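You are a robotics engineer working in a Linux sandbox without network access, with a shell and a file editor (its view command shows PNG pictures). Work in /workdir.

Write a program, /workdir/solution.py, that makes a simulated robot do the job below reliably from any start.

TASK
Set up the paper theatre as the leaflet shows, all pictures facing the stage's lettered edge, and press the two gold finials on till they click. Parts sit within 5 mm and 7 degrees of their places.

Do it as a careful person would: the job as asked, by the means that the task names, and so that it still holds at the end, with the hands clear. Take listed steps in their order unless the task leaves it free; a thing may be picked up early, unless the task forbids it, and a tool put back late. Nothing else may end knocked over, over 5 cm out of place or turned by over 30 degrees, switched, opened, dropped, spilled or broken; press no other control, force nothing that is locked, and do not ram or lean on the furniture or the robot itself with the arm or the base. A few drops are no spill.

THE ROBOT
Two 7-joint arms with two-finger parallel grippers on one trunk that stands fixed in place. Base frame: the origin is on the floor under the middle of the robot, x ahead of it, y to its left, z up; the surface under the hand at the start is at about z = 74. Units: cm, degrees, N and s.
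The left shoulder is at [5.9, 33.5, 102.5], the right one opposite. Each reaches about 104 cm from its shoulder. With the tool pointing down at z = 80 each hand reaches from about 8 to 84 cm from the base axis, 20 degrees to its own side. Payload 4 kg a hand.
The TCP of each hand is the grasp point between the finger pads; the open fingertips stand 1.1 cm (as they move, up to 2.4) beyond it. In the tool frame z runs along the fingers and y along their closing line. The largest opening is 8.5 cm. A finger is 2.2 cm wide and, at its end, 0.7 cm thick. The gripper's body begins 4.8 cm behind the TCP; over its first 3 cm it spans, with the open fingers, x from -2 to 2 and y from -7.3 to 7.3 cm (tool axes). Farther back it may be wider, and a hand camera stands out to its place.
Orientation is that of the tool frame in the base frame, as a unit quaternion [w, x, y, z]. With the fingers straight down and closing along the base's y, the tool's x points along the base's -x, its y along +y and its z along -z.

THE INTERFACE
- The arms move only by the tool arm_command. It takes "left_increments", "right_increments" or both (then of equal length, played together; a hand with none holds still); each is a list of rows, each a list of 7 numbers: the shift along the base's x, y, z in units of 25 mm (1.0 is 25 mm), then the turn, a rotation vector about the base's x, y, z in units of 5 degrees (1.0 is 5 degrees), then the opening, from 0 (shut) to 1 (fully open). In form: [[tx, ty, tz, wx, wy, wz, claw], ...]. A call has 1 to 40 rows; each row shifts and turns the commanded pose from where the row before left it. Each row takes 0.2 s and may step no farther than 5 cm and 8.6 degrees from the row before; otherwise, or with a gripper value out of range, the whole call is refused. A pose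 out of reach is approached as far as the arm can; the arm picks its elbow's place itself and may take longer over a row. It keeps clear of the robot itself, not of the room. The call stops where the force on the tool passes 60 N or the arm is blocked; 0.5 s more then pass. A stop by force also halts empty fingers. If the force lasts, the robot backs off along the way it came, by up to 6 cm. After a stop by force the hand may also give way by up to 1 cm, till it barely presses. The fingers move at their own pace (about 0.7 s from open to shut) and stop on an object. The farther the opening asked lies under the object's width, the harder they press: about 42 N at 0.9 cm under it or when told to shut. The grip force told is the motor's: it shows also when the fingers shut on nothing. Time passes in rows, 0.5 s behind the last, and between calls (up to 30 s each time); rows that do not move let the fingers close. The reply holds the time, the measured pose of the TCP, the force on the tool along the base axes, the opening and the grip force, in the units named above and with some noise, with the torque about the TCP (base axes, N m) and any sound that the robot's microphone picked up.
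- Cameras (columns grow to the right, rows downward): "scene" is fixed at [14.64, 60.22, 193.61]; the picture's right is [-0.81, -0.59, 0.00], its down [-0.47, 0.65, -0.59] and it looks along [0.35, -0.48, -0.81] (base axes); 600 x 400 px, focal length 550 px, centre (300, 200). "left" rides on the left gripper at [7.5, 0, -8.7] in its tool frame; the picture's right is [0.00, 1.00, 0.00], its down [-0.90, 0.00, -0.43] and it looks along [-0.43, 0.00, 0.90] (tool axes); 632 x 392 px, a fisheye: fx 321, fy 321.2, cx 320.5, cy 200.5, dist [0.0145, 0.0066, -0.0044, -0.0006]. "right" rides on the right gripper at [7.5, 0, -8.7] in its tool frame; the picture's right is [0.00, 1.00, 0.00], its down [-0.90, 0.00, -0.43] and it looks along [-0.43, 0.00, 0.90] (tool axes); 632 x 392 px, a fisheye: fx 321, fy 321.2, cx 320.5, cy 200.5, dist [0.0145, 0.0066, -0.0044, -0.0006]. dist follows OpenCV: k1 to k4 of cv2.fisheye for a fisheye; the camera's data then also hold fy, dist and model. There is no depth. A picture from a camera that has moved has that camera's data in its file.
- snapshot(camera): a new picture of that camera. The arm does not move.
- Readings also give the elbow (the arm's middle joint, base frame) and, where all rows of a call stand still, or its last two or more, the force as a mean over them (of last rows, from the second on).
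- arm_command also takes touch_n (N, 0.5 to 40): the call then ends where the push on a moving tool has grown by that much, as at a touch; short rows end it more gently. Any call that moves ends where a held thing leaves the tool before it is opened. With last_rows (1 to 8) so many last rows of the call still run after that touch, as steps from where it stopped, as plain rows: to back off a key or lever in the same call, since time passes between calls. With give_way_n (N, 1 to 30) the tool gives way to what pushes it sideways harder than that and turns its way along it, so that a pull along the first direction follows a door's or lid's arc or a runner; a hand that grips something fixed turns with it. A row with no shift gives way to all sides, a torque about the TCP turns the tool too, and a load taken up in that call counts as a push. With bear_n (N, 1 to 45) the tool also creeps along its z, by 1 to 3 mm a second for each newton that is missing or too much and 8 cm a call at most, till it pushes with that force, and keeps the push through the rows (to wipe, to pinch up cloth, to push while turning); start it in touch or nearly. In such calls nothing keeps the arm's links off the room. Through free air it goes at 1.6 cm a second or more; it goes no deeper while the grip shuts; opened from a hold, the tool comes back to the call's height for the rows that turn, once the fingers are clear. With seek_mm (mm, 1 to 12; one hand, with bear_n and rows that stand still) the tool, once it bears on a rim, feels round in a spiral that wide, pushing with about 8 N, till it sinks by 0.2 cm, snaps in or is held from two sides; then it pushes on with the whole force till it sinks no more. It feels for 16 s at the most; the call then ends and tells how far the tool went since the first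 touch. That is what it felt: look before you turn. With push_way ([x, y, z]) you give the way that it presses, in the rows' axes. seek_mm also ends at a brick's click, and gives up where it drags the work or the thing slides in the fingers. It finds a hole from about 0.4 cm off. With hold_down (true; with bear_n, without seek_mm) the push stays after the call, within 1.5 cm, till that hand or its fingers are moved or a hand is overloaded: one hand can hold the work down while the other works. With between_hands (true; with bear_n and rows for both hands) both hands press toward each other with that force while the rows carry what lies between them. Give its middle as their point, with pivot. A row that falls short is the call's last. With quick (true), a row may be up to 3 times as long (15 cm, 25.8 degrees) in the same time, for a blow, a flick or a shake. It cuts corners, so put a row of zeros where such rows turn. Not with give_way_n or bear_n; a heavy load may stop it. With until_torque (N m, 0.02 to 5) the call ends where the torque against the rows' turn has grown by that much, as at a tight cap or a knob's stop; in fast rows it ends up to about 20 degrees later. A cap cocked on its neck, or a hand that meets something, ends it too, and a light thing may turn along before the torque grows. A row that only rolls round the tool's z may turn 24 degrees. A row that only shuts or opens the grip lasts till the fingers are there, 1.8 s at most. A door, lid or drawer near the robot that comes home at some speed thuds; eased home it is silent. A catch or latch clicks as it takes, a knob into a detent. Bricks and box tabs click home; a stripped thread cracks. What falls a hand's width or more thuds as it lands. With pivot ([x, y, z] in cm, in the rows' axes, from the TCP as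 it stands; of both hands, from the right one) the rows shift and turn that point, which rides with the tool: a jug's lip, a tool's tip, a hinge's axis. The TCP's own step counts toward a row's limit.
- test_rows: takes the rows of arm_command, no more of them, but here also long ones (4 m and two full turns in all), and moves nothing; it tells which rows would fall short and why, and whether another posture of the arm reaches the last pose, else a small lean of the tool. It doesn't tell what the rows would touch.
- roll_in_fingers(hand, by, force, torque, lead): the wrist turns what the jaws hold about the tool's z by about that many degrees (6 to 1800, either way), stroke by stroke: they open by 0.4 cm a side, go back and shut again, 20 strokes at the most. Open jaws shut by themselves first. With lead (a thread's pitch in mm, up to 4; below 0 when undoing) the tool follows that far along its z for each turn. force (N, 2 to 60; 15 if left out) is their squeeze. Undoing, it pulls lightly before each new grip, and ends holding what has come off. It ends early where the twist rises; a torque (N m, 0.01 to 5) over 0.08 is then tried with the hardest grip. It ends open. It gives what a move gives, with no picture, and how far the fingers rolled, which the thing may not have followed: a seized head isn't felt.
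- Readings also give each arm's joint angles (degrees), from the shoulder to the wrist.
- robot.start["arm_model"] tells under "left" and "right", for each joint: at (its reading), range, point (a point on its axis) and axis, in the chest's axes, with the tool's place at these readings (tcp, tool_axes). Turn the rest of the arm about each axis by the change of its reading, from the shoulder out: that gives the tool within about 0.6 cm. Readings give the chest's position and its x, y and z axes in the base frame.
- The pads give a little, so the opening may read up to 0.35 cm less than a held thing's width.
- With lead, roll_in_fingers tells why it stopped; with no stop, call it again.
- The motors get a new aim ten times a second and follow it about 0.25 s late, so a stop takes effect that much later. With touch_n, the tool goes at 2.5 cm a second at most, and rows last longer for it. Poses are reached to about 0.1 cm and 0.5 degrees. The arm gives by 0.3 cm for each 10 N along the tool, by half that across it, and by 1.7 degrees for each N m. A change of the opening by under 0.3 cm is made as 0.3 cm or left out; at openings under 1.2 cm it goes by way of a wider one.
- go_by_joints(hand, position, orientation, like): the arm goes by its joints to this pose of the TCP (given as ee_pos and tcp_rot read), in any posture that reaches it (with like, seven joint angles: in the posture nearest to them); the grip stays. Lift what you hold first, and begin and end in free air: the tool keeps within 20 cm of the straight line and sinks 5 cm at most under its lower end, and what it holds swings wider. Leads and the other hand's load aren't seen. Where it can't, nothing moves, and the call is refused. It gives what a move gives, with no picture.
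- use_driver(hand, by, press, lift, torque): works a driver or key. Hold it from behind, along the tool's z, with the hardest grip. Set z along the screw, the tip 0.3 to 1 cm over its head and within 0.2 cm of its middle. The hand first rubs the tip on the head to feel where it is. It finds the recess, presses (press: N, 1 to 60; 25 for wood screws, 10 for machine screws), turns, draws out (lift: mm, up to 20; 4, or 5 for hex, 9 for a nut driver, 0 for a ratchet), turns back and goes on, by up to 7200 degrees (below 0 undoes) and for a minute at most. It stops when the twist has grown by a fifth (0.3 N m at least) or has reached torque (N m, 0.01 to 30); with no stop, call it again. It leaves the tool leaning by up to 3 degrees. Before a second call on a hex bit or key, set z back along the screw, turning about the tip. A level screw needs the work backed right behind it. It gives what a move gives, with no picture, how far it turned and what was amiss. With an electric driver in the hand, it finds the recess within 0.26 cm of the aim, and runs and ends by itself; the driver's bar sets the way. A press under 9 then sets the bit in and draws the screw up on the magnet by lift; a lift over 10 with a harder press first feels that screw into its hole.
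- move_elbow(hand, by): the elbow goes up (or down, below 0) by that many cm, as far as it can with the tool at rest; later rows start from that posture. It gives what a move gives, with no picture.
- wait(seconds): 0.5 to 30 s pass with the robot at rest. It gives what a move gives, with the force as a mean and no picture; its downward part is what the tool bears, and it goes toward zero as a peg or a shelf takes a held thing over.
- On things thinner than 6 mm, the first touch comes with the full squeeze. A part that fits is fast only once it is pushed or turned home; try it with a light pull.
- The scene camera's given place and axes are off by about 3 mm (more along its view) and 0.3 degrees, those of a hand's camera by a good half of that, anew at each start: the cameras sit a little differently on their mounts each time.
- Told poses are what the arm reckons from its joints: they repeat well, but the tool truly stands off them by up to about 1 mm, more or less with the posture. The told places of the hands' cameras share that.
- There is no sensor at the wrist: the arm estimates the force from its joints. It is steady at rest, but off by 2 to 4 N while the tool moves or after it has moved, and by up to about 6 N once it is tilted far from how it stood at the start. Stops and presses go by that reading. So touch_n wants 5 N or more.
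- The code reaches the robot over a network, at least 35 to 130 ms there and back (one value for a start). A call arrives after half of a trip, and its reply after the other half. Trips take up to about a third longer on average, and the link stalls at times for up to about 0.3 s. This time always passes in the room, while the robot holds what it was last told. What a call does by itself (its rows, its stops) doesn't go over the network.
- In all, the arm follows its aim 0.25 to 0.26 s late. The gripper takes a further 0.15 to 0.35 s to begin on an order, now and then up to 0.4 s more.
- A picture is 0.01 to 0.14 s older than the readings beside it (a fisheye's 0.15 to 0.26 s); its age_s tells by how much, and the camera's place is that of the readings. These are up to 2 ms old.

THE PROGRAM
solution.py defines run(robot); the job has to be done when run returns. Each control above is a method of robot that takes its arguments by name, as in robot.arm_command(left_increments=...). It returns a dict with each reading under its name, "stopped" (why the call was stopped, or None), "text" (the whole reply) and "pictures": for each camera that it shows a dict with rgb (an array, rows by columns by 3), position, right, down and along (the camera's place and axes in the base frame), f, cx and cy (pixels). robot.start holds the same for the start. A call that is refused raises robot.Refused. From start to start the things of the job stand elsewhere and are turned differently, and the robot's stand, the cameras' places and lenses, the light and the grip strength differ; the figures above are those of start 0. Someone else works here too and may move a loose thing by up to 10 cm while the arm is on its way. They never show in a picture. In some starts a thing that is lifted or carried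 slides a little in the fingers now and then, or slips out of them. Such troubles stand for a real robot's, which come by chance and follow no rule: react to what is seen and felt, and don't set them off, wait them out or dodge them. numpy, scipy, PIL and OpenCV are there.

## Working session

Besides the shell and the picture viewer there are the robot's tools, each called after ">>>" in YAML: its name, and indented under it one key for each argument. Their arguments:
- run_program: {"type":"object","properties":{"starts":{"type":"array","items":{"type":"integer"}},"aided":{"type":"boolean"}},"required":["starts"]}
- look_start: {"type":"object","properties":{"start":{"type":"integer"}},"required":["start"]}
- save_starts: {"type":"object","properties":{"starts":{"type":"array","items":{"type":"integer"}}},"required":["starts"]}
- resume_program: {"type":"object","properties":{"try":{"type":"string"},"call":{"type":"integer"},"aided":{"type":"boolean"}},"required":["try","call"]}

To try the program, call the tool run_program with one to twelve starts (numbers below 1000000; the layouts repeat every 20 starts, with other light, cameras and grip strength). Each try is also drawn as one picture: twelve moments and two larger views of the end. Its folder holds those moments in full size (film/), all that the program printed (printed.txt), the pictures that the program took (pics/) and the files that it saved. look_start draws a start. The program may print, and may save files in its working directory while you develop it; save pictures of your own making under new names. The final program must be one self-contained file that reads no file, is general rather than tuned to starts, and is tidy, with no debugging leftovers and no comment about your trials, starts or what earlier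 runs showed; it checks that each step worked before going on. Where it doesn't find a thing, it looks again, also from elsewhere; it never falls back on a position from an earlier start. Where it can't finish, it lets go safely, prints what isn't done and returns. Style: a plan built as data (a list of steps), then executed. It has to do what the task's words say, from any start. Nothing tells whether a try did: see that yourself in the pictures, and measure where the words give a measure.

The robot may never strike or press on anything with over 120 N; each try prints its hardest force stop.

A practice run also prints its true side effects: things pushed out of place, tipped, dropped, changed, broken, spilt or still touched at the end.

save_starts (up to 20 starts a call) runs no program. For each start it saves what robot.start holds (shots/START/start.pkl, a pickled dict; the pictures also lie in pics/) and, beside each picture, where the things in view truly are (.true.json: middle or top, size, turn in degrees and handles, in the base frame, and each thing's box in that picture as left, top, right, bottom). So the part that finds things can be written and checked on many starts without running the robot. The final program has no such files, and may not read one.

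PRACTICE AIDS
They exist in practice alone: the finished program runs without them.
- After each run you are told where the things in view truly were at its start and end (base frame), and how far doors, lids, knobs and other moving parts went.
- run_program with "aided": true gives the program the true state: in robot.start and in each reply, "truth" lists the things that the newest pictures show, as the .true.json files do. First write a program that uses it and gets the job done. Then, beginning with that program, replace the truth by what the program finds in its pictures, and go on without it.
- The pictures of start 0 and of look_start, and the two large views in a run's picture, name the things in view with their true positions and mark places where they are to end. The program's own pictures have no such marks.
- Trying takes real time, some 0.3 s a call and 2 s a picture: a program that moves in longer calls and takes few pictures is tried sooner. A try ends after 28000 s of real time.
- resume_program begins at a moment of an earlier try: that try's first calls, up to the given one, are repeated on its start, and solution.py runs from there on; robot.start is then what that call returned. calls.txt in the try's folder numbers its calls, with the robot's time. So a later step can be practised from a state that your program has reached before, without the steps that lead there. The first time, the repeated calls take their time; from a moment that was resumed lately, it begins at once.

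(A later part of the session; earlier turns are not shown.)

```bash
cd /workdir && cat src/g_skills.py src/h_plan.py
```

```text
# ---------------------------------------------------------------- taking and setting parts

PLAY = 1.2                      # how much wider than a part the fingers stand around it
LIFT = 2.0                      # how far a part is drawn straight up out of its board

# A way to take a part: the tool's pose in the base frame and in the part's, and the poses that lead there.
# A pinch is the width of a part that lies so flat that the fingertips have to feel for the table beside it.
Hold = namedtuple("Hold", "merit take grip opening pinch way", defaults=[0, None])


def rated_poses(arm, obstacles, part, pose, grip, rise, most_cost):
    """The tool poses for one grip on the variants of a part's pose: (merit, tool pose), the best first."""
    found, yaw = [], aim_of(arm.tool)[3]
    for variant, cost in part.variants:
        tool = pose @ variant @ grip
        spare, ease = arm.chain.spare(raised(tool, rise)), arm.chain.ease(tool)
        if cost > most_cost or spare < LEAST_SPARE + 0.1 or ease < 0 or cost and any(merit > 4 - cost for merit, _ in found):
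            continue
        room = obstacles.clearance(tool, part.thickness + PLAY)
        if room > TIGHT + 0.05:
            swing = abs(wrap(aim_of(tool)[3] - yaw))
            found.append((1.5 * min(room, 1.2) + 0.3 * min(spare, 4) + min(ease / 30, 1) - cost - swing / 300, tool))
    return sorted(found, key=lambda entry: -entry[0])


def holds_on(rig, arm, part):
    """The ways to take a part that stands upright."""
    obstacles = rig.obstacles(arm, part)
    return [Hold(merit + rating, take, grip, part.thickness + PLAY + 0.4 * abs(aim_of(inverse(part.pose) @ take)[5]))
            for grip, merit in part.grips for rating, take in rated_poses(arm, obstacles, part, part.pose, grip, LIFT, 7)[:3]]


def choose_hold(rig, arm, part, holds):
    """The best of these holds by which the part can also be set in its place, or None."""
    around, others = rig.obstacles(arm), rig.obstacles(arm, part)
    options = [(hold.merit + rating, index, put) for index, hold in enumerate(holds)
               for rating, put in rated_poses(arm, others, part, rig.scene.place_of(part), hold.grip, part.depth + 1, 2)[:4]]
    options.sort(key=lambda option: -option[0])

    @cache
    def way_to(index, end_room):
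        return plan_route(arm.chain, around, arm.tool, arm.joints, holds[index].take, holds[index].opening, None, end_room)

    for end_room, most in ((22, 12), (8, 50)):
        for _, index, put in options[:most]:
            hold, there = holds[index], way_to(index, end_room)
            if there and plan_route(arm.chain, others, raised(hold.take, LIFT), there[1], part.waiting(put),
                                    part.thickness, apply(inverse(hold.grip), part.points), end_room):
                return hold._replace(way=there[0])
    return None


def first_reachable(rig, arm, holds, run_up=0.0):
    """The first of these holds to which there is a way; it may end in a straight run along the fingers."""
    obstacles = rig.obstacles(arm)
    for hold in holds:
        route = plan_route(arm.chain, obstacles, arm.tool, arm.joints, hold.take @ shift(z=-run_up), hold.opening)
        if route:
            return hold._replace(way=route[0] + [hold.take @ shift(z=1 - back) for back in np.arange(run_up, 0, -1)])
    return None


def seize(rig, arm, part, hold):
    """Brings the fingers around a part, shuts them and notes how it sits in them."""
    rig.set_opening(arm, hold.opening)
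    split = max((index + 1 for index, pose in enumerate(hold.way) if gap(pose, hold.take)[0] > 3.5), default=0)
    rig.follow(arm, hold.way[:split])
    check_unmoved(rig, part, rig.snapshot(arm))
    rig.follow(arm, hold.way[split:], touch_n=12)
    if hold.pinch and rig.slide(arm, 1.3 * arm.tool[:3, 2], 0.15, touch_n=6)["stopped"]:
        rig.slide(arm, (fingertip(arm.opening) - fingertip(hold.pinch)) * arm.tool[:3, 2])
    off = inverse(arm.tool) @ hold.take
    rig.set_opening(arm, max(hold.pinch - 0.6, 0.0))
    if not arm.asked + 0.15 < arm.opening < hold.opening - PLAY + 0.3:
        rig.set_opening(arm, hold.opening)
        raise Trouble(f"the fingers missed the {part.name}")
    arm.load, arm.carried = part, nudge((off[0, 3], 0, off[2, 3], 0, rotvec(off)[1], 0)) @ inverse(hold.grip)
    part.put(None)


def pick_up(rig, arm, part, hold):
    seize(rig, arm, part, hold)
    rig.slide(arm, LIFT * UP, 0.7)


def take(rig, arm, part):
    """Looks at a part on its board, grips it and draws it out."""
    def best_hold():
        hold = choose_hold(rig, arm, part, holds_on(rig, arm, part))
        if hold is None:
            raise Trouble(f"the {arm.hand} hand finds no grip for the {part.name}")
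        return hold

    board = part.base
    rig.set_opening(arm, part.thickness + PLAY)
    rig.raise_elbow(arm)
    near = best_hold().take
    beside = front_of(part.pose) if isinstance(part, CutOut) else aim_of(near)[3] + 90
    view = look_at(rig, arm, part, Sight(beside, 52, 19), near)
    track(rig, board, view)
    pose = measure(rig, part, [view], part.pose, part.leeway)
    if pose is None:
        part.lose(part.pose)
        raise Trouble(f"the {part.name} isn't to be seen on its board")
    part.put(pose, board)
    pick_up(rig, arm, part, best_hold())


def puts_for(rig, arm):
    """The tool's poses with its load in its place, the best first."""
    part = arm.load
    rated = rated_poses(arm, rig.obstacles(arm), part, rig.scene.place_of(part), inverse(arm.carried), part.depth + 1, 2)
    return [put for _, put in rated[:10]]


def suits_place(rig, arm):
    """Whether the hand, as it holds its load, can get it to its place."""
    return not arm.asked and any(rig.route(arm, arm.load.waiting(put)) for put in puts_for(rig, arm))


def bring_over(rig, arm):
    """Carries the load to just over its place and looks at both there; gives the tool's pose at the place."""
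    scene, part, puts = rig.scene, arm.load, puts_for(rig, arm)
    variant = inverse(scene.place_of(part)) @ puts[rig.go(arm, *map(part.waiting, puts))] @ arm.carried
    view = rig.snapshot(arm)
    held = part.in_fingers(view, arm.tool @ arm.carried)
    arm.carried = inverse(arm.tool) @ held
    if isinstance(part, Finial):
        return measure_peg(part, view, scene.place_of(part)) @ variant @ inverse(arm.carried)
    track(rig, scene.stage, view, part.boxes.moved(held))
    return scene.place_of(part) @ variant @ inverse(arm.carried)


def lower_into(rig, arm, put):
    """Lowers the load gently, then more firmly; tells how far short of the bottom it stays."""
    part, foot = arm.load, arm.carried[:3, 3]
    over = raised(put, max(arm.tool[2, 3] - put[2, 3], part.depth + 0.8))
    rig.drive(arm, [between(arm.sent, over, 0.5), over, raised(put, part.depth + 0.4)], still=1)
    offset = (apply(put, foot) - apply(arm.tool, foot)) * (1, 1, 0)
    if norm(offset) > 0.07:
        rig.slide(arm, offset)
    rig.slide(arm, -(part.depth + 0.48) * UP, 0.25, touch_n=8)
    if 0.25 < arm.tool[2, 3] - put[2, 3] < part.depth + 0.25:
        rig.press(arm, 12)
    return arm.tool[2, 3] - put[2, 3]


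def inspect_load(rig, arm):
    """Shows the load to the other hand's camera, to learn how it sits in the fingers now."""
    part, other, side = arm.load, rig.other(arm), 1 if arm.hand == "left" else -1
    grip = shift(*inverse(arm.carried)[:3, 3])
    rig.go(arm, *(placed(x, side * y, z, yaw) @ inverse(grip) @ inverse(arm.carried)
                  for z, (x, y), yaw in product((101, 108), ((36, 10), (42, 16)), 90 - side * np.array((90, 60, 115)))))
    rig.set_opening(other, 8.5)
    held, flat = arm.tool @ arm.carried, isinstance(part, CutOut)
    view = look_at(rig, other, part, Sight(front_of(held), 25, 23), pose=held)
    slides = [held @ grip @ nudge((x, 0, z, 0, angle, 0)) @ inverse(grip) for angle, x, z
              in product(range(-30, 31, 2), np.arange(-1.5, 1.6, 0.3), np.arange(-2.7, 1.6, 0.3) if flat else (0,))]
    guess = slides[match_poses(part.edges, slides, [view], 0.2).argmax()]
    pose = measure(rig, part, [view], guess, (1, 0.05, flat, 0, 5, 0))
    rig.rest(other)
    if pose is None:
        raise Trouble(f"the {part.name} isn't to be seen in the fingers")
    slide = inverse(held) @ pose
    arm.carried = arm.carried @ nudge((slide[0, 3], 0, slide[2, 3], 0, rotvec(slide)[1], 0))


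def let_go(rig, arm, base):
    part = arm.load
    part.put(arm.tool @ arm.carried, base)
    arm.load = None
    rig.set_opening(arm, arm.opening + (0.7 if isinstance(part, Finial) else PLAY))


def insert(rig, arm):
    """Brings the load into its place; where it doesn't go in, looks at it again and tries a little to each side."""
    part = arm.load
    for attempt in range(3):
        put = bring_over(rig, arm)
        across = unit(put[:3, 1] * (1, 1, 0))
        for x, y in ((0, 0), *part.pecks) if attempt or isinstance(part, Finial) else ((0, 0),):
            short = lower_into(rig, arm, shift(*x * np.cross(UP, across) + y * across) @ put)
            if short < part.slack:
                return
            rig.slide(arm, (max(part.depth - short, 0) + 1.2) * UP)
            if abs(short - part.depth) > 0.4:
                break
        if not isinstance(part, Finial):
            inspect_load(rig, arm)
        if isinstance(part, Arch):
            sight_posts(rig, OTHER[arm.hand])
            rig.rest(rig.other(arm))
    raise Trouble(f"the {part.name} won't go into its place")


def in_place(scene, part, pose):
    goal = scene.place_of(part)
    return pose is not None and any(gap(pose, goal @ turned)[0] < 0.4 and gap(pose, goal @ turned)[1] < 5
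                                    for turned in [np.eye(4)] + isinstance(part, Post) * [turn(2, yaw_of(inverse(goal) @ pose))])


def confirm(rig, arm, part):
    """Sees that a part stands in its place, looking again from elsewhere before it says no."""
    stage = rig.scene.stage
    ahead = front_of(stage.pose) - toward_arm(arm, part.pose) if isinstance(part, CutOut) else 0
    for view in islice(views_of(rig, arm, part, np.add(ahead, (0, 35, -35, 70, -70)), 52, 20), 3):
        track(rig, stage, view)
        pose = measure(rig, part, [view], rig.scene.place_of(part), np.maximum(part.leeway, (0.3, 0.1, 0.3, 2.5, 3, 0)))
        if in_place(rig.scene, part, pose):
            return part.put(pose, stage)
    part.lose(part.pose)
    raise Trouble(f"the {part.name} isn't seen in its place")


def holds_on_fallen(rig, arm, part):
    """The ways to take a part however it lies: best so that it can go to its place, else so that the other hand can take it."""
    obstacles, place, holds = rig.obstacles(arm, part), rig.scene.place_of(part), []
    direct = [(variant @ grip, 4 + merit, 0) for variant, cost in part.variants if not cost for grip, merit in part.grips]
    others = [apply(grip, Gripper.at(part.thickness + PLAY).points) for grip, _, _ in direct[::3]]
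    for index, (grip, merit, pinch) in enumerate([*direct, *part.rescues()]):
        take, width = part.pose @ grip, pinch or part.thickness
        if take[2, 2] > -0.55 or arm.chain.spare(raised(take, 5)) < LEAST_SPARE or arm.chain.ease(take) < 6:
            continue
        room = min(obstacles.clearance(take @ shift(z=-back), width + play) for back, play in ((0, 0), (0, PLAY), (2, PLAY)))
        if room > TIGHT and (rated_poses(arm, obstacles, part, place, grip, part.depth + 1, 2) if index < len(direct) else
                             any(Gripper.at(width).boxes.moved(grip).distance(points) > 0.5 for points in others)):
            holds.append(Hold(merit + min(room, 1) - 2 * take[2, 2], take, grip, width + PLAY, pinch))
    return sorted(holds, key=lambda hold: -hold.merit)


def gather(rig, part):
    """Picks a fallen part up with the nearer hand, or else the other one; gives that arm."""
    for arm in sorted(rig.arms.values(), key=lambda arm: norm(arm.chain.shoulder - part.pose[:3, 3])):
        rig.rest(rig.other(arm))
        rig.raise_elbow(arm)
        hold = first_reachable(rig, arm, holds_on_fallen(rig, arm, part)[:40], 4.0)
        if hold is not None:
            pick_up(rig, arm, part, hold)
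            return arm
    raise Trouble(f"no hand finds a grip on the fallen {part.name}")


def offers(arm):
    """Tool poses at which the hand holds its load about upright in front of the robot, the easiest first."""
    side, rated = 1 if arm.hand == "left" else -1, []
    for (x, y, z), yaw, slant in product(((40, 0, 97), (42, -6, 100), (46, 0, 105)), range(0, 360, 15), range(-45, 46, 15)):
        tool = turn(2, yaw) @ turn(1, slant) @ inverse(arm.carried)
        tool[:3, 3] = x, side * y, z
        tilt, lean = np.abs(aim_of(tool)[4:])
        if tilt < 100 and lean < 50 and side * tool[1, 2] < 0 and arm.chain.ease(tool) > 12:
            rated.append((abs(slant) / 15 + lean / 30 + x / 8 + side * tool[1, 2] - min(arm.chain.ease(tool), 30) / 15, tool))
    return [tool for _, tool in sorted(rated, key=lambda entry: entry[0])]


def hand_over(rig, giver):
    """The other hand takes the load by a grip that suits its place; gives that arm."""
    part, taker, tools = giver.load, rig.other(giver), offers(giver)
    rig.set_opening(taker, part.thickness + PLAY)
    rig.raise_elbow(taker)
    for _ in range(4):
        rig.go(giver, *tools[:30])
        fit = fit_pose(part.all_edges, giver.tool @ giver.carried, [rig.snapshot(giver)], (0.2, 0.1, 0.2, 3, 4, 1))
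        if fit.share > 0.5:
            giver.carried = inverse(giver.tool) @ fit.pose
        part.put(giver.tool @ giver.carried)
        try:
            hold = choose_hold(rig, taker, part, holds_on(rig, taker, part))
            if hold is not None:
                seize(rig, taker, part, hold)
                giver.load = None
                rig.set_opening(giver, min(giver.opening + PLAY, 8.5))
                rig.slide(giver, -7 * giver.tool[:3, 2])
                rig.rest(giver)
                return taker
        finally:
            part.put(None)
        tools = [tool for tool in tools if gap(tool, giver.tool)[1] > 25]
    raise Trouble(f"the {part.name} can't be handed over")


def set_part(rig, hand, name):
    scene, part = rig.scene, rig.scene.parts[name]
    arm = next((arm for arm in rig.arms.values() if arm.load is part), rig.arms[hand])
    if part.base is None and arm.load is None:
        find_fallen(rig, part)
        part.lost_at = apply(part.pose, part.focus)[:2]
        if in_place(scene, part, part.pose):
            return part.put(part.pose, scene.stage)
        arm = gather(rig, part)
    rig.rest(rig.other(arm))
    if part.base in scene.boards:
        take(rig, arm, part)
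    if arm.load is part:
        if not suits_place(rig, arm):
            arm = hand_over(rig, arm)
        if part.lost_at is not None:
            inspect_load(rig, arm)
        insert(rig, arm)
        let_go(rig, arm, scene.stage)
    confirm(rig, arm, part)


def sight_posts(rig, hand):
    """The posts have play in their holes: sees from two sides how each of them leans."""
    arm, stage = rig.arms[hand], rig.scene.stage
    rig.rest(rig.other(arm))
    for post in map(rig.scene.parts.get, POSTS):
        views = list(islice(views_of(rig, arm, post, (-45, 45, -110, 110), 48, 20), 2))
        for view in views[-1:]:
            track(rig, stage, view)
        pose = measure(rig, post, views, rig.scene.place_of(post), post.leeway)
        if pose is None:
            raise Trouble(f"the {post.name} doesn't stand in its place")
        post.put(pose, stage)


# ---------------------------------------------------------------- the finials

def find_finial(rig, arm, part):
    """Finds a loose finial, and sees from close by how it lies."""
    searches = iter(FINIAL_SEARCH)
    while part.pose is None:
        aim = next(searches, None)
        if aim is None:
            raise Trouble(f"the {part.name} is nowhere to be seen")
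        hover(rig, arm, aim)
        spot_finials(rig, [rig.snapshot(arm)])
    sides = views_of(rig, arm, part, (-50, 40, 130, -140, -95, 85) if part.pose[0, 3] > 45 else (-110, 150, 70, -60), 58, 17)
    views = list(islice(sides, 1))
    spot_finials(rig, views)
    if views and part.pose is not None:
        part.put(measure_finial(rig, part, views + list(islice(sides, 1)), part.pose[:3, 3]))
    if part.pose is None:
        raise Trouble(f"the {part.name} isn't where it was seen")


def askew(grip, most_tilt):
    """How far from plumb a finial held so stays, with the tool tilted by up to so much and its camera on top."""
    x, y, z = -grip[2, :3]
    slant = np.degrees(np.arctan2(x, z))
    return np.hypot(wrap(slant - np.clip(slant, -most_tilt, 10)), np.degrees(np.arcsin(y)))


def holds_on_ball(rig, arm, part):
    """The ways to take a finial however it lies; first those by which it can be stood up."""
    obstacles, socket, holds = rig.obstacles(arm, part), -part.pose[:3, 2], []
    bearing = np.degrees(np.arctan2(socket[1], socket[0]))
    for swerve, tilt in product((-8, 8, *range(0, 360, 20)), (-30, -15, 0, 8, 16, 24, 32)):
        at_ball = tool_pose((*part.pose[:3, 3], bearing + swerve, tilt, 0))
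        ease = arm.chain.ease(at_ball)
        if arm.chain.spare(raised(at_ball, LIFT + 2)) < LEAST_SPARE + 0.1 or ease < 6:
            continue
        x, y, z = socket @ at_ball[:3, :3]
        opening = 2 * max(BALL_RADIUS, BALL_HEIGHT * abs(y) + COLLAR_RADIUS * np.hypot(x, z)) + PLAY
        for beyond, aside in ((0.7, 0), (0.5, 0), (0.35, 0), (0.5, 0.55), (0.5, -0.55), (0.2, 0)):
            take = at_ball @ shift(aside, 0, beyond - fingertip(part.thickness))
            if obstacles.clearance(take, opening) > TIGHT + 0.03:
                grip = inverse(part.pose) @ take
                merit = 4 * min(beyond, 0.6) - 2 * abs(aside) - 3 * abs(y) + min(ease / 30, 1) - abs(tilt) / 60
                stands = askew(grip, STANDING_TILT) < MOST_ASKEW - 1
                holds.append(Hold(merit + stands * (4 - askew(grip, STANDING_TILT - 10) / 15), take, grip, opening))
                break
    return sorted(holds, key=lambda hold: -hold.merit)


def take_finial(rig, arm, part):
    """Picks a finial up; if it stands upright, so that it can go on to its peg."""
    rig.raise_elbow(arm)
    rig.set_opening(arm, 8.5)
    find_finial(rig, arm, part)
    rig.raise_elbow(arm)
    hold = choose_hold(rig, arm, part, holds_on(rig, arm, part)) if part.pose[2, 2] > 0.99 else None
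    hold = hold or first_reachable(rig, arm, holds_on_ball(rig, arm, part))
    if hold is None:
        raise Trouble(f"the {arm.hand} hand finds no grip for the {part.name}")
    pick_up(rig, arm, part, hold)


def set_down(rig, arm):
    """Stands the finial on free table, or else lays it there with its socket pointing the way that the next grip needs."""
    part, chain, obstacles, options = arm.load, arm.chain, rig.obstacles(arm), []
    fingers, others = Gripper.at(part.thickness).points, bulk_of(rig.scene.standing() + rig.scene.slabs)
    spots = [spot for spot in np.array(FREE_SPOTS) if others.distance(spot[None] + UP) > 4.5]
    for yaw, tilt in product(range(0, 360, 12), range(-STANDING_TILT, 31, 6)):
        tool = tool_pose((0, 0, 0, yaw, tilt, 0))
        pose = tool @ arm.carried
        lean, bearing = np.degrees([np.arccos(np.clip(pose[2, 2], -1, 1)), np.arctan2(pose[1, 2], pose[0, 2])])
        rests = 9 - lean / 6 if lean < MOST_ASKEW else -abs(lean - 92) / 10 - abs(bearing) / 40
        rests -= max(-tilt - 30, 0) * max(abs(wrap(yaw)) - 25, 0) / 500
        resting = apply(pose, part.points)[:, 2].min()
        lowest = min(resting, apply(tool, fingers)[:, 2].min() - 0.12)
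        for spot in spots if resting - lowest < 0.35 else ():
            put = shift(*spot - (*pose[:2, 3], lowest)) @ tool
            if chain.ease(put) > 10:
                options.append((rests + min(chain.ease(put) / 15, 1.5) - abs(tilt) / 100, put))
    puts = (put for _, put in sorted(options, key=lambda option: -option[0])
            if obstacles.clearance(put, part.thickness + PLAY) > 0.1)
    rig.go(arm, *(raised(put, LIFT) for put in islice(puts, 150)))
    rig.slide(arm, (0.03 - LIFT) * UP, 0.4, touch_n=8)
    let_go(rig, arm, None)
    rig.slide(arm, LIFT * UP)


def grip_for_peg(rig, arm, part):
    """Takes a finial, and sets it down and takes it anew till the grip suits its peg."""
    for _ in range(5):
        if arm.load is None:
            take_finial(rig, arm, part)
        rig.raise_elbow(arm)
        if askew(inverse(arm.carried), 45) < 3 and suits_place(rig, arm):
            return
        set_down(rig, arm)
    raise Trouble(f"no grip on the {part.name} suits its peg")


def press_on_top(rig, arm, part):
    """Pushes a finial that sits on its peg down with the shut fingertips."""
    rig.back_off(arm)
    rig.set_opening(arm, 0.0)
    yaw, obstacles = aim_of(arm.tool)[3], rig.obstacles(arm)
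    tools = (tool_pose((*part.pose[:3, 3] + 0.8 * UP, yaw + swerve, tilt, 0)) @ shift(z=-BALL_RADIUS - fingertip(0))
             for tilt, swerve in product((0, -10, -20, -30), (0, -40, 40, -80, 80, -130, 130, 180)))
    rig.go(arm, *(tool for tool in tools if arm.chain.spare(tool) > 2 and obstacles.clearance(tool, 0) > TIGHT))
    rig.press(arm, 30)
    rig.slide(arm, 2 * UP)


def press_finial(rig, hand, name):
    arm, part = rig.arms[hand], rig.scene.parts[name]
    rig.rest(rig.other(arm))
    if part.base is not rig.scene.stage:
        grip_for_peg(rig, arm, part)
        part.clicks_before = rig.clicks
        insert(rig, arm)
        rig.press(arm, 22)
        let_go(rig, arm, rig.scene.stage)
    confirm(rig, arm, part)
    if rig.clicks == part.clicks_before:
        press_on_top(rig, arm, part)
        confirm(rig, arm, part)
    if rig.clicks == part.clicks_before:
        raise Trouble(f"the {name} hasn't clicked")


STANDING_TILT, MOST_ASKEW = 72, 21
FREE_SPOTS = [(x, y, TABLE_Z) for x, y in product((36, 32, 40), (-28, -22, -34, -40))]
FINIAL_SEARCH = [(x, y, 100, yaw, tilt, 0) for x, y, yaw, tilt in
                 ((58, -32, 0, 0), (72, -36, 0, 15), (58, -42, 60, 0), (66, -18, -60, 0), (42, -28, 0, 0), (44, 0, 0, 0), (66, 10, 0, 10))]


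# ---------------------------------------------------------------- the job

PLAN = [
    (survey,),
    (calibrate, "right"),
    (calibrate, "left"),
    (set_part, "left", "cottage"),
    (set_part, "left", "fir tree"),
    (set_part, "right", "apple tree"),
    (set_part, "left", "backdrop"),
    (set_part, "left", "tulip"),
    (set_part, "left", "sunflower"),
    (set_part, "right", "pink flower"),
    (set_part, "left", "toadstool"),
    (set_part, "right", "snail"),
    (set_part, "right", "first post"),
    (set_part, "right", "second post"),
    (sight_posts, "right"),
    (set_part, "right", "arch"),
    (press_finial, "right", "first finial"),
    (press_finial, "right", "second finial"),
]


def carry_out(rig, action, arguments):
    """Does one step; after trouble it backs off, looks the table over and takes the step up again."""
    for attempt in range(4):
        try:
            if attempt:
                for arm in rig.arms.values():
                    rig.back_off(arm)
                survey(rig)
            action(rig, *arguments)
            return True
        except Trouble as trouble:
            print(trouble)
    return False


def run(robot):
    rig = Rig(robot)
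    for action, *arguments in PLAN:
        if not carry_out(rig, action, arguments):
            return
```

```bash
cd /workdir && cat src/e_motion.py src/f_looking.py
```

```text
# ---------------------------------------------------------------- the scene

TABLE_AND_MAST = Boxes.spanning((-20, 130, -100, 150, TABLE_Z - 10, TABLE_Z), (-15, 6, -5, 5, 0, 250))
SHOULDERS = Boxes.spanning((-5, 17, -50, 50, TABLE_Z, 115))

# The room that the hands leave to the right wall, the leaflet and the kit till they have been seen.
UNSEEN_WALL = -56.0
UNSEEN_LEAFLET = Boxes.spanning((-34, 34, 0, 20, 0, 31)).moved(placed(80, 0, TABLE_Z, -90) @ turn(0, -32))
UNSEEN_KIT = Boxes.spanning((38, 110, -60, 60, TABLE_Z, TABLE_Z + 21))


def bulk_of(things):
    return sum((thing.boxes.moved(thing.pose) for thing in things), Boxes())


class Scene:
    """The room and the kit, as last seen."""

    def __init__(self):
        self.wall, self.leaflet = UNSEEN_WALL, Leaflet()
        self.stage = Slab("stage", STAGE_SIZE, WOOD_TO_TABLE, STAGE_HOLLOWS)
        self.boards = [Slab(name, BOARD_SIZE, GREY_TO_TABLE, extras=RAILS if "arch" in BOARDS[name] else Boxes())
                       for name in BOARDS]
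        self.slabs = [self.stage, *self.boards]
        self.parts = {part.name: part for part in [*map(CutOut, SLOTS), *map(Post, POSTS), Arch(), *map(Finial, FINIALS)]}
        for part in self.parts.values():
            part.base, part.local = self.home_of(part)

    def home_of(self, part):
        """The board that carries a part as the kit comes, and its pose on that."""
        for board in self.boards:
            if part.name in BOARDS[board.name]:
                return board, placed(*BOARDS[board.name][part.name])
        return None, None

    def standing(self, *but):
        """The parts whose places are known."""
        return [part for part in self.parts.values() if part.pose is not None and part not in but]

    def riders(self, slab):
        return [part for part in self.parts.values() if part.base is slab]

    def place_of(self, part):
        """Where a part belongs: in the stage, on the pegs as they were seen to lean, or on the arch as it was seen."""
        place, arch, posts = self.stage.pose @ PLACES[part.name], self.parts["arch"], [self.parts[post] for post in POSTS]
        if part.name in FINIALS and arch.base is self.stage:
            place[:2, 3] = (arch.pose @ inverse(PLACES["arch"]) @ PLACES[part.name])[:2, 3]
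        if part is arch and all(post.base is self.stage for post in posts):
            pegs = apply(inverse(place), [apply(post.pose, POST_HEIGHT * UP) for post in posts])
            place = place @ placed(*pegs.mean(0)[:2], 0, np.degrees((pegs[0, 1] - pegs[1, 1]) / (2 * POST_X)))
        return place

    def ground(self, spots):
        """The height of the table or slab under each of these points."""
        heights = np.full(len(spots), TABLE_Z)
        for slab in self.slabs:
            local = apply(inverse(slab.pose), np.insert(spots[:, :2], 2, slab.top, 1))
            heights[(np.abs(local) < slab.size / 2).all(1)] = slab.top
        return heights

    def furniture(self):
        room = TABLE_AND_MAST + Boxes.spanning((-50, 130, self.wall - 30, self.wall, 0, 250))
        room += UNSEEN_LEAFLET if self.leaflet.pose is None else bulk_of([self.leaflet])
        return room + (UNSEEN_KIT if any(slab.pose is None for slab in self.slabs) else bulk_of(self.slabs))

    def screens(self, *but):
        """What may hide a thing from a camera."""
        slabs = [slab for slab in self.slabs if slab.pose is not None and slab not in but]
        return bulk_of(self.standing(*but)) + bulk_of(slabs).moved(shift(z=-0.2))


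# ---------------------------------------------------------------- planning moves

STRIDE, SWING = 1.5, 2.7        # spacing of the poses that are checked along a way
TIGHT, ROOMY = 0.2, 1.5         # clearance wanted next to the work and on the way
LEAST_SPARE = 0.5               # how much the arm stays short of its full stretch
WRIST_PACE = 10                 # degrees a row for a wrist joint; beyond that the elbow's way can't be foreseen
LINK_RADIUS = 7.5
KIT_TOP = 98.0


class Arm:
    """One arm: its last readings, the pose it was sent to, its camera, and its load (at 'carried' in the tool's frame)."""

    def __init__(self, hand, start):
        self.hand, self.lens = hand, start["pictures"][hand]
        self.chain = Chain(start["arm_model"][hand], pose_from_axes(start["chest position"], start["chest axes"]))
        self.read(start)
        self.camera, self.mount = inverse(self.tool) @ told_pose(self.lens), np.zeros(6)
        self.sent, self.asked, self.load, self.carried = self.tool, min(self.opening, 8.5), None, None

    def read(self, reply):
        self.tool = pose_of(reply[f"{self.hand}_ee_pos"], reply[f"{self.hand}_tcp_rot"])
        self.joints = np.radians(reply[f"{self.hand}_joint angles"])
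        self.opening, self.force = reply[f"{self.hand}_opening"], np.array(reply[f"{self.hand}_wrist_force"])

    def bulk(self, but=None):
        boxes = Gripper.at(self.opening).boxes
        if self.load not in (None, but) and self.load.pose is None:
            boxes += self.load.boxes.moved(self.carried)
        return boxes.moved(self.tool)

    def load_points(self):
        return None if self.load is None else apply(self.carried, self.load.points)


class Obstacles:
    """What one arm, its hand and its load must keep clear of."""

    def __init__(self, scene, other, but=()):
        parts = scene.standing(*but)
        slabs = [slab for slab in scene.slabs if slab.pose is not None]
        self.points = np.concatenate([apply(other.tool, Gripper.at(other.opening).points)]
                                     + [apply(thing.pose, thing.points) for thing in parts + slabs])
        solids = scene.furniture() + other.bulk()
        self.solids, self.all = solids + SHOULDERS, solids + bulk_of(parts)
        self.links = along_links(other.chain.forward(other.joints)[1])

    def clearance(self, tool, opening, load=None):
        gripper = Gripper.at(opening)
        near = apply(inverse(tool), self.points)
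        near = near[(np.abs(near - (3, 0, -15)) < (10.5, 9.5, 21)).all(1)]
        least = min(2.0, gripper.boxes.distance(near), self.solids.distance(apply(tool, gripper.points)))
        return least if load is None else min(least, self.all.distance(apply(tool, load)))

    def link_room(self, places):
        links = along_links(places)
        return min(self.all.distance(links), norm(links[:, None] - self.links).min() - LINK_RADIUS) - LINK_RADIUS


def ways(start, goal, upright):
    """Corners of ways between two aims, ever higher and nearer to the robot; upright ones travel with the tool plumb."""
    if not upright:
        yield [start, goal]
    low, tried = min(start[2], goal[2]), set()
    detours = product((1.5, 4, 7, 10, 13, 16, 20, 24, 29, 35), (0, 8, 16, 28))
    for rise, back in sorted(detours, key=lambda detour: 2 * detour[0] + 1.5 * detour[1]):
        up, over = start.copy(), goal.copy()
        up[2], over[2] = max(start[2], min(low + rise, 118)), max(goal[2], min(low + rise, 118))
        if (up[2], over[2], back) not in tried:
            tried.add((up[2], over[2], back))
            near = [(aim - (np.clip(aim[0] - 38, 0, back), 0, 0, 0, 0, 0)) * (1, 1, 1, 1, not upright, not upright)
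                    for aim in (up, over)]
            yield [start, up, *near, over, goal]


def clear_poses(chain, corners, clearance, tight):
    """Poses for the rows along these corners, closer together in narrow places; None if something is in the way."""
    aims, ends = [corners[0]], set()
    for start, end in zip(corners, corners[1:]):
        count = int(np.ceil(max(norm((end - start)[:3]) / STRIDE, norm((end - start)[3:]) / SWING) - 1e-6))
        aims += list(np.linspace(start, end, count + 1)[1:])
        ends.add(len(aims) - 1)
    poses, rooms = {}, {}
    for index in sorted(range(1, len(aims)), key=lambda index: -(index & -index)):
        pose = chain.drawn_in(tool_pose(aims[index]), LEAST_SPARE)
        away = min(0.3 * norm(pose[:2, 3] - end[:2]) + 0.04 * norm(aims[index][3:] - end[3:]) + least
                   for end, least in ((corners[0], tight), (corners[-1], TIGHT)))
        poses[index], rooms[index] = pose, clearance(pose)
        if rooms[index] < min(ROOMY, away):
            return None
    chosen, last = [], 0
    for index in range(1, len(aims)):
        if index in ends or rooms[index] < ROOMY or index - last >= 3:
            chosen += [poses[index]] * (2 if index in ends else 1)
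            last = index
    return chosen


def plan_route(chain, obstacles, start, joints, goal, opening, load=None, end_room=8):
    """A free way between two tool poses that leaves the joints end_room degrees: (its poses, those joints), or None."""
    def clearance(pose):
        return obstacles.clearance(pose, opening, load)

    def paced(poses):
        rows, reached = [], joints
        for before, pose in zip([start, *poses], poses):
            earlier, (reached, places) = reached, chain.follow(reached, pose)
            if reached is None or chain.room(reached) < joint_room or obstacles.link_room(places) < link_room:
                return None
            count = int(np.degrees(np.abs(reached - earlier)[4:].max()) / WRIST_PACE) + 1
            if count > 3:
                return None
            rows += [between(before, pose, index / count) for index in range(1, count)] + [pose]
        return (rows, reached) if chain.room(reached) >= end_room else None

    if chain.spare(goal) < LEAST_SPARE or clearance(goal) < TIGHT:
        return None
    tight = min(TIGHT, clearance(start) - 0.05)
    joint_room = min(5.0, chain.room(joints) - 1)
    link_room = min(0.0, obstacles.link_room(chain.forward(joints)[1]) - 0.5)
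    first, last = aim_of(start), aim_of(goal)
    nearest = wrap(last[3] - first[3])
    tilted = max(abs(first[4]), abs(last[4])) > 25
    for spin, upright in product(sorted((nearest, nearest - 360, nearest + 360), key=abs), (False, True) if tilted else (False,)):
        last[3], misfits = first[3] + spin, 0
        if abs(np.degrees(joints[6] + joints[4] * np.cos(joints[5])) + chain.roll_sense * spin) > 270:
            continue
        for corners in ways(first, last, upright):
            poses = clear_poses(chain, corners, clearance, tight)
            if poses is not None:
                route, misfits = paced(poses), misfits + 1
                if route is not None:
                    return route
                if misfits >= 3:
                    break
    return None


# ---------------------------------------------------------------- the robot

RESTS = {"left": tool_pose((40, 40, 105, 60, 0, 0)), "right": tool_pose((39, -36, 105, -60, 0, 0))}


class Rig:
    """The robot's arms and cameras, and the scene as they have seen it."""

    def __init__(self, robot):
        self.robot, self.scene, self.clicks = robot, Scene(), 0
        self.arms = {hand: Arm(hand, robot.start) for hand in HANDS}

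    def other(self, arm):
        return self.arms[OTHER[arm.hand]]

    def obstacles(self, arm, *but):
        return Obstacles(self.scene, self.other(arm), but)

    def view(self, picture, mount=np.zeros(6)):
        return View(picture, mount, sum((arm.bulk(arm.load) for arm in self.arms.values()), Boxes()))

    def snapshot(self, arm):
        return self.view(self.robot.snapshot(camera=arm.hand)["pictures"][arm.hand], arm.mount)

    def command(self, arm, moves, **options):
        """Plays moves (a shift and a rotation vector each). Only a call that feels its way may end early."""
        steps = []
        for move in np.array(moves, float).reshape(-1, 6):
            count = int(np.ceil(max(norm(move[:3]) / 4.9, norm(move[3:]) / 8.5, 1)))
            steps += [move / count] * count
        for first in range(0, len(steps), 40):
            rows = [[*(step / (2.5, 2.5, 2.5, 5, 5, 5)).tolist(), float(arm.asked / 8.5)] for step in steps[first:first + 40]]
            try:
                reply = self.robot.arm_command(**{f"{arm.hand}_increments": rows}, **options)
            except self.robot.Refused as refusal:
                raise Trouble(f"a move was refused: {refusal}")
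            for step in steps[first:first + 40]:
                arm.sent = shift(*arm.sent[:3, 3] + step[:3]) @ nudge((0, 0, 0, *step[3:])) @ shift(*-arm.sent[:3, 3]) @ arm.sent
            for each in self.arms.values():
                each.read(reply)
            astray = (np.array(gap(arm.sent, arm.tool)) > (0.2, 0.6)).any()
            if reply["stopped"] or not options:
                arm.sent = between(arm.sent, arm.tool, 1.0 if astray or reply["stopped"] else 0.4)
            self.clicks += "snap" in str(reply.get("heard"))
            if arm.load is not None and arm.opening < arm.asked + 0.15:
                lost, arm.load = arm.load, None
                lost.lose(arm.tool @ arm.carried)
                raise Trouble(f"the {lost.name} slipped out of the fingers")
            if reply["stopped"]:
                if not options:
                    raise Trouble(reply["stopped"])
                break
        return reply

    def drive(self, arm, poses, still=0, **options):
        """Moves through tool poses."""
        moves = [[*(after[:3, 3] - before[:3, 3]), *rotvec(after @ inverse(before))]
                 for before, after in zip([arm.sent, *poses], poses)]
        return self.command(arm, moves + [np.zeros(6)] * still, **options)

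    def slide(self, arm, offset, stride=1.0, **options):
        """Moves straight, by so many cm a row."""
        count = max(1, int(np.ceil(norm(offset) / stride)))
        return self.command(arm, [[*(np.array(offset) / count), 0, 0, 0]] * count, **options)

    def press(self, arm, force):
        """Pushes straight down till the force has grown by so much; the arm is soft, so its aim goes deep."""
        self.slide(arm, -(1.5 + force / 7) * UP, 0.18, touch_n=force)

    def set_opening(self, arm, opening):
        if abs(opening - arm.asked) > 0.05:
            arm.asked = opening
            self.command(arm, np.zeros(6))

    def route(self, arm, goal):
        return plan_route(arm.chain, self.obstacles(arm), arm.tool, arm.joints, goal, arm.opening, arm.load_points())

    def follow(self, arm, poses, **options):
        if poses and self.drive(arm, poses, still=0 if options else 1, **options)["stopped"]:
            raise Trouble(f"the {arm.hand} hand touched something on its way")
        if poses and gap(poses[-1], arm.tool)[0] > 1.5:
            raise Trouble(f"the {arm.hand} arm fell short")

    def go(self, arm, *goals):
        """Goes to the first of these poses to which there is a free way, and tells its index."""
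        for index, goal in enumerate(goals):
            route = self.route(arm, goal)
            if route is not None:
                self.follow(arm, route[0])
                return index
        raise Trouble(f"the {arm.hand} hand has no free way")

    def raise_elbow(self, arm):
        """The elbow drifts aside over many moves; this brings it back up, away from wall and mast."""
< truncated lines 306-377 >
...share), index, tool))
    while waiting:
        yield heappop(waiting)[2]


def look_at(rig, arm, thing, sight, near=None, pose=None):
    """Takes the hand to where it sees the thing, and gives its view."""
    obstacles = rig.obstacles(arm)
    tools = outlooks(rig, arm, thing, thing.pose if pose is None else pose, sight, arm.tool if near is None else near)
    clear = (tool for tool in tools if all(obstacles.clearance(tool, opening) > 1.0 for opening in (arm.opening, 2.0)))
    for tool in islice(clear, 25):
        route = rig.route(arm, tool)
        if route is not None:
            rig.follow(arm, route[0])
            return rig.snapshot(arm)
    raise Unseen(f"the {arm.hand} hand can't get a view of the {thing.name}")


def views_of(rig, arm, thing, swerves, elevation, distance):
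    """Views of a thing from those of these sides that the hand can get to, counted from the arm's own side."""
    for swerve in swerves:
        with suppress(Unseen):
            yield look_at(rig, arm, thing, Sight(toward_arm(arm, thing.pose) + swerve, elevation, distance))


def dressed(scene, slab):
    """The edges of a slab together with those of the parts on it, as a function of the eye."""
    riders = scene.riders(slab)

    def edges(eye):
        sets = []
        for thing, local in [(slab, np.eye(4))] + [(part, part.local) for part in riders]:
            own = thing.edges(apply(inverse(local), eye)).moved(local)
            others = sum((part.boxes.moved(part.local) for part in riders if part is not thing),
                         Boxes() if thing is slab else slab.boxes.moved(shift(z=-0.2)))
            sets.append(own.only(~others.hide(eye, own.points)))
        return Edges.joined(sets)

    return edges


def around(pose, shifts, turns):
    return np.array([pose @ placed(x, y, 0, yaw) for yaw, x, y in product(turns, shifts, shifts)])


def find_slabs(scene, views):
    """Searches the whole table for the stage and the boards, which it tells apart by what stands on them."""
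    found = {}
    for kind in ([scene.stage], scene.boards):
        rim, rated = partial(slab_edges, kind[0].size, kind[0].to_table), []
        for pose in sweep_level(views, rim(50 * UP), kind[0].top, WORK_AREA, range(0, 180, 3)):
            near = around(pose, np.arange(-2.4, 2.5, 0.4), range(-4, 5, 2))
            fit = fit_pose(rim, near[match_poses(rim, near, views, 0.4).argmax()], views, (1, 1, 0, 0, 0, 3), (0.6, 0.3))
            for slab, flip in product(kind if fit.count > 25 else (), (0, 180)):
                whole = fit_pose(dressed(scene, slab), fit.pose @ turn(2, flip), views, (0.5, 0.5, 0, 0, 0, 1), (0.3, 0.15))
                stayed = slab.pose is not None and gap(whole.pose, slab.pose)[0] < 15 and gap(whole.pose, slab.pose)[1] < 60
                if whole.share > 0.25:
                    rated.append((whole.share * whole.count * (3 if stayed else 1), slab, whole.pose))
        for _, slab, pose in sorted(rated, key=lambda entry: -entry[0]):
            if slab not in found and all(gap(pose, other)[0] > 20 for other in found.values()):
                found[slab] = pose
    return found


def find_room(scene, views):
    """Finds the leaflet, and the right wall by the end of the green table top."""
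    poses = [placed(x, y, TABLE_Z, yaw) for x, y, yaw
             in product(np.arange(75, 97, 1.5), np.arange(-21, 22, 1.5), range(-105, -74, 3))]
    scores = match_poses(scene.leaflet.edges, poses, views, 1.0, most=60)
    fit = fit_pose(scene.leaflet.edges, poses[scores.argmax()], views, (2, 2, 0, 0, 0, 4), (1.2, 0.6, 0.3))
    if scores.max() > 0.35 and fit.share > 0.3:
        scene.leaflet.put(fit.pose)
    end = Edges.line((40, 0, 0), (95, 0, 0), (0, -1, 0), (0, 1, 0.3), 0.0, spacing=1.0)
    poses = [shift(0, y, TABLE_Z) for y in np.arange(-74, -50, 0.5)]
    scores = match_poses(lambda eye: end, poses, views, 1.2, scene.screens())
    if scores.max() > 0.4:
        end = poses[scores.argmax()][1, 3]
        scene.wall = end + np.clip(UNSEEN_WALL - 2 - end, 0.5, 2)


def gold_balls(scene, view, screens):
    """The gold balls that one view shows lying about: (how sure, middle)."""
    _, reddish, yellowish = np.moveaxis(view.tones, -1, 0)
    gold = np.clip((yellowish - 0.9) / 0.5, 0, 1) * np.clip((0.95 - np.abs(reddish - 0.6)) / 0.3, 0, 1)
    gold = cv2.GaussianBlur(gold.astype(np.float32), (0, 0), 1.5)
    spots = np.stack(np.meshgrid(np.arange(25, 105, 0.4), np.arange(-68, 68, 0.4), 0), -1).reshape(-1, 3)
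    spots[:, 2] = scene.ground(spots) + BALL_RADIUS
    spots = spots[sample(gold, view.project(spots))[:, 0] > 0.3]
    spots = spots[view.sees(spots + 0.5 * UP) & ~screens.hide(view.eye, spots + 0.5 * UP, 0.4)]
    if not len(spots):
        return []
    toward = unit(view.eye - spots)
    first, angle = unit(np.cross(toward, (0.6, 0.8, 0.01)))[:, None], np.arange(12)[:, None] * np.pi / 6
    ring = np.cos(angle) * first + np.sin(angle) * np.cross(toward[:, None], first)
    inside, outside = (sample(gold, view.project(spots[:, None] + radius * ring))[..., 0].mean(1) for radius in (0.75, 1.7))
    scores, balls = inside - outside, []
    while scores.max() > 0.3:
        best = scores.argmax()
        fit = fit_pose(Finial.ball, shift(*spots[best]), [view], (0.5, 0.5, 0.3, 0, 0, 0), (0.5, 0.25), screens)
        if fit.share > 0.4 and fit.count > 9:
            balls.append((scores[best] * fit.count, fit.pose[:3, 3]))
        scores[norm(np.cross(spots - spots[best], toward[best])) < 2.0] = 0
    return balls


def spot_finials(rig, views):
    """Notes where the loose finials lie; one that isn't in sight stays where it was last seen."""
    scene, held = rig.scene, [arm.load for arm in rig.arms.values()]
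    loose = [part for part in map(scene.parts.get, FINIALS) if part.base is not scene.stage and part not in held]
    screens = scene.screens(*loose) + (Boxes() if scene.leaflet.pose is None else bulk_of([scene.leaflet]))
    seen = sorted((ball for view in views for ball in gold_balls(scene, view, screens)), key=lambda ball: -ball[0])
    hidden = [part.pose[:3, 3] for part in loose if part.pose is not None
              and not any(view.sees(part.pose[None, :3, 3] + 0.5 * UP, screens)[0] for view in views)]
    balls = []
    for ball in [middle for _, middle in seen] + hidden:
        if len(balls) < len(loose) and all(norm(ball - other) > 2.1 for other in balls):
            balls.append(ball)
    for part in loose:
        if part.pose is not None:
            balls.sort(key=lambda ball: norm(ball - part.pose[:3, 3]))
        part.put(shift(*balls.pop(0)) if balls else None)


def hover(rig, arm, aim):
    """Takes the open hand to an aim high over the table, or near it."""
    side = 1 if arm.hand == "left" else -1
    rig.go(arm, *(tool_pose(np.add(aim, (0, 0, rise, side * spin, 0, 0))) for spin, rise in product((0, 25, -40), (0, 6))))
    rig.set_opening(arm, 8.5)


def survey(rig):
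    """Looks over the table from above, from further places as long as something is missing."""
    views, arms = [], [arm for arm in rig.arms.values() if arm.load is None]
    for arm in rig.arms.values():
        if arm not in arms:
            rig.rest(arm)
    for aims in SURVEYS:
        for arm in sorted(arms, key=lambda arm: -abs(aims[arm.hand][1])):
            hover(rig, arm, aims[arm.hand])
        views += [rig.snapshot(arm) for arm in arms]
        found = find_slabs(rig.scene, views)
        if len(found) == len(rig.scene.slabs):
            for slab, pose in found.items():
                slab.put(pose)
            find_room(rig.scene, views + [rig.view(rig.robot.snapshot(camera="scene")["pictures"]["scene"])])
            return spot_finials(rig, views)
    raise Trouble("the stage and the two boards aren't all to be seen")


def calibrate(rig, hand):
    """Learns how the hand's camera sits on its mount, by seeing the stage from four sides."""
    arm, stage, side = rig.arms[hand], rig.scene.stage, 1 if hand == "left" else -1
    rig.rest(rig.other(arm))
    rig.set_opening(arm, 8.5)
    views = []
    for quarter, (x, y) in enumerate(((-8, 7), (0, -2), (-5, 7), (0, -2))):
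        aims = [(*stage.pose[:3, 3] + (x, side * y, height), side * 90 * quarter, 0, 0) for height in (13, 18, 24)]
        rig.go(arm, *(arm.chain.drawn_in(tool_pose(aim), 2.0) for aim in aims))
        views.append(rig.snapshot(arm))
    edges = dressed(rig.scene, stage)
    fits = [fit_pose(edges, stage.pose @ turn(2, flip), views, (1, 1, 0, 0, 0, 3), (0.6, 0.3)) for flip in (0, 180)]
    mount, fit = fit_mount(edges, max(fits, key=lambda fit: fit.count).pose, views, arm.mount)
    if fit.share < 0.45:
        raise Trouble("the stage isn't where it was seen")
    arm.mount = mount
    stage.put(fit.pose)


def track(rig, slab, view, *held):
    """Takes the slab's pose anew from a close view."""
    screens = rig.scene.screens(slab, *rig.scene.riders(slab)) + sum(held, Boxes())
    fit = fit_pose(dressed(rig.scene, slab), slab.pose, [view], (0.5, 0.5, 0, 0, 0, 1), (0.5, 0.25, 0.1), screens)
    if fit.share < 0.3 or fit.count < 20:
        raise Trouble(f"the {slab.name} isn't where it was seen")
    slab.put(fit.pose)


def check_unmoved(rig, part, view):
    """Makes sure that a part, or the board that carries it, is still where it was seen."""
    scene, board = rig.scene, part.base
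    thing, edges = (part, part.all_edges) if board is None else (board, dressed(scene, board))
    fit = fit_pose(edges, thing.pose, [view], (0.5, 0.5, 0, 0, 0, 0), screens=scene.screens(thing, *scene.riders(thing)))
    if fit.expected > 12 and (fit.share < 0.25 or gap(fit.pose, thing.pose)[0] > 0.4):
        raise Trouble(f"the {thing.name} has moved")


def measure(rig, part, views, guess, leeway):
    """The part's pose near a guess, or None if it isn't seen there."""
    fit = fit_pose(part.edges, guess, views, leeway, screens=rig.scene.screens(part))
    return fit.pose if fit.share > 0.35 and fit.count > 10 else None


def resting_poses(scene, part, patch, fall):
    """Poses of a part that has fallen so, all over a patch: one set for each way that it may be turned."""
    steps = np.arange(-patch.radius, patch.radius, 0.8)
    spots = np.array([(x, y, 0) for x, y in product(steps, steps) if np.hypot(x, y) < patch.radius]) + patch.pose[:3, 3]
    body = part.points[::len(part.points) // 30] - part.focus
    for yaw in np.linspace(0, 360, int(np.clip(6 * norm(body).max(), 26, 72)), endpoint=False):
        way = turn(2, yaw) @ turn(0, fall[0]) @ turn(1, fall[1])
        points = spots[:, None] + apply(way, body)
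        rises = (scene.ground(points.reshape(-1, 3)).reshape(len(spots), -1) - points[..., 2]).max(1) + 0.1
        poses = np.tile(way, (len(spots), 1, 1))
        poses[:, :3, 3] = spots + rises[:, None] * UP - apply(way, part.focus)
        yield poses


def measure_fallen(rig, part, patch, views):
    """The pose of a part that lies, leans or stands anyhow on a patch; None if it isn't there."""
    scene, middle = rig.scene, shift(*(part.points.min(0) + part.points.max(0)) / 2)
    screens, best = scene.screens(part), Fit(None, 0, 0)
    fitted = partial(fit_pose, part.all_edges, views=views, leeway=ADRIFT, spans=(0.6, 0.4, 0.25, 0.1), screens=screens)

    def guesses():
        board, local = scene.home_of(part)
        yield [board.pose @ local, scene.place_of(part)]
        for fall in part.falls:
            rated = []
            for poses in resting_poses(scene, part, patch, fall):
                scores = match_poses(part.all_edges, poses, views, 0.35, screens, most=40)
                rated.append((scores.max(), poses[scores.argmax()]))
            yield [pose for _, pose in sorted(rated, key=lambda entry: -entry[0])[:3]]

    for poses in guesses():
        fits = [fitted(pose) for pose in poses]
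        fits += [fitted(fit.pose @ middle @ turn(0, 180) @ inverse(middle)) for fit in fits if fit.share > 0.6]
        best = max([best] + [fit for fit in fits if fit.count > 70], key=lambda fit: fit.share ** 4 * fit.count)
        if best.share > 0.82:
            break
    return best.pose if best.share > 0.7 else None


def find_fallen(rig, part):
    """Searches where the part was lost, then all round that, and looks at what it finds from close by."""
    patches = [Patch(*part.lost_at + 14 * np.array(step)) for step in product((0, -1, 1), repeat=2)]
    for patch in sorted(patches, key=lambda patch: norm(patch.pose[:2, 3] - part.lost_at)):
        arm = rig.arms["left" if patch.pose[1, 3] > 0 else "right"]
        rig.rest(rig.other(arm))
        rig.set_opening(arm, 8.5)
        rig.raise_elbow(arm)
        views = list(islice(views_of(rig, arm, patch, (0, -90, 90, 180, -45, 45), 60, 31), 4))
        part.put(measure_fallen(rig, part, patch, views) if views else None)
        if part.pose is not None:
            close = Patch(*apply(part.pose, part.focus)[:2], radius=5)
            views += islice(views_of(rig, arm, close, (45, -45, 135, -135), 58, 21), 2)
            fit = fit_pose(part.all_edges, part.pose, views, ADRIFT, screens=rig.scene.screens(part))
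            part.put(fit.pose if fit.share > 0.65 else None)
        if part.pose is not None:
            return
    raise Trouble(f"the {part.name} is nowhere to be seen")


def measure_finial(rig, part, views, middle):
    """The pose of a finial whose ball is near this point, whichever way it is turned; None if there is none."""
    screens = rig.scene.screens(part)
    ball = fit_pose(part.ball, shift(*middle), views, (0.4, 0.4, 0.4, 0, 0, 0), (0.6, 0.3), screens).pose
    floor = shift(*ball[:2, 3], rig.scene.ground(ball[None, :3, 3])[0])
    lying = abs(ball[2, 3] - floor[2, 3] - BALL_RADIUS) < 0.6
    if lying:
        ball = fit_pose(part.ball, raised(floor, BALL_RADIUS), views, (0.4, 0.4, 0.03, 0, 0, 0), (0.6, 0.3), screens).pose
    turns = [turn(2, 137.5 * index) @ turn(1, np.degrees(np.arccos(0.4 - (index + 0.5) / 65))) for index in range(90)]
    scores = np.array([match_poses(part.edges, [ball @ way], views, 0.1, screens)[0] for way in turns])
    fits = [fit_pose(part.edges, ball @ turns[index], views, (0.06, 0.06, 0.06, 10, 10, 0), (0.3, 0.15, 0.1), screens)
            for index in np.argsort(-scores)[:4]]
    best = max(fits, key=lambda fit: fit.share * fit.count)
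    standing = fit_pose(part.edges, raised(floor, BALL_HEIGHT), views, part.leeway, (0.3, 0.15, 0.1), screens)
    best = standing if standing.share > best.share and standing.count > 15 else best
    return best.pose if best.share > 0.5 and best.count > 15 else None


def measure_peg(part, view, place):
    """A finial's place, by its peg."""
    near = around(place, np.arange(-0.9, 0.91, 0.1), (0,))
    fit = fit_pose(part.peg, near[match_poses(part.peg, near, [view], 0.1).argmax()], [view], part.leeway, (0.2, 0.1))
    if fit.share < 0.5:
        raise Trouble(f"the peg for the {part.name} isn't to be seen")
    return fit.pose
```

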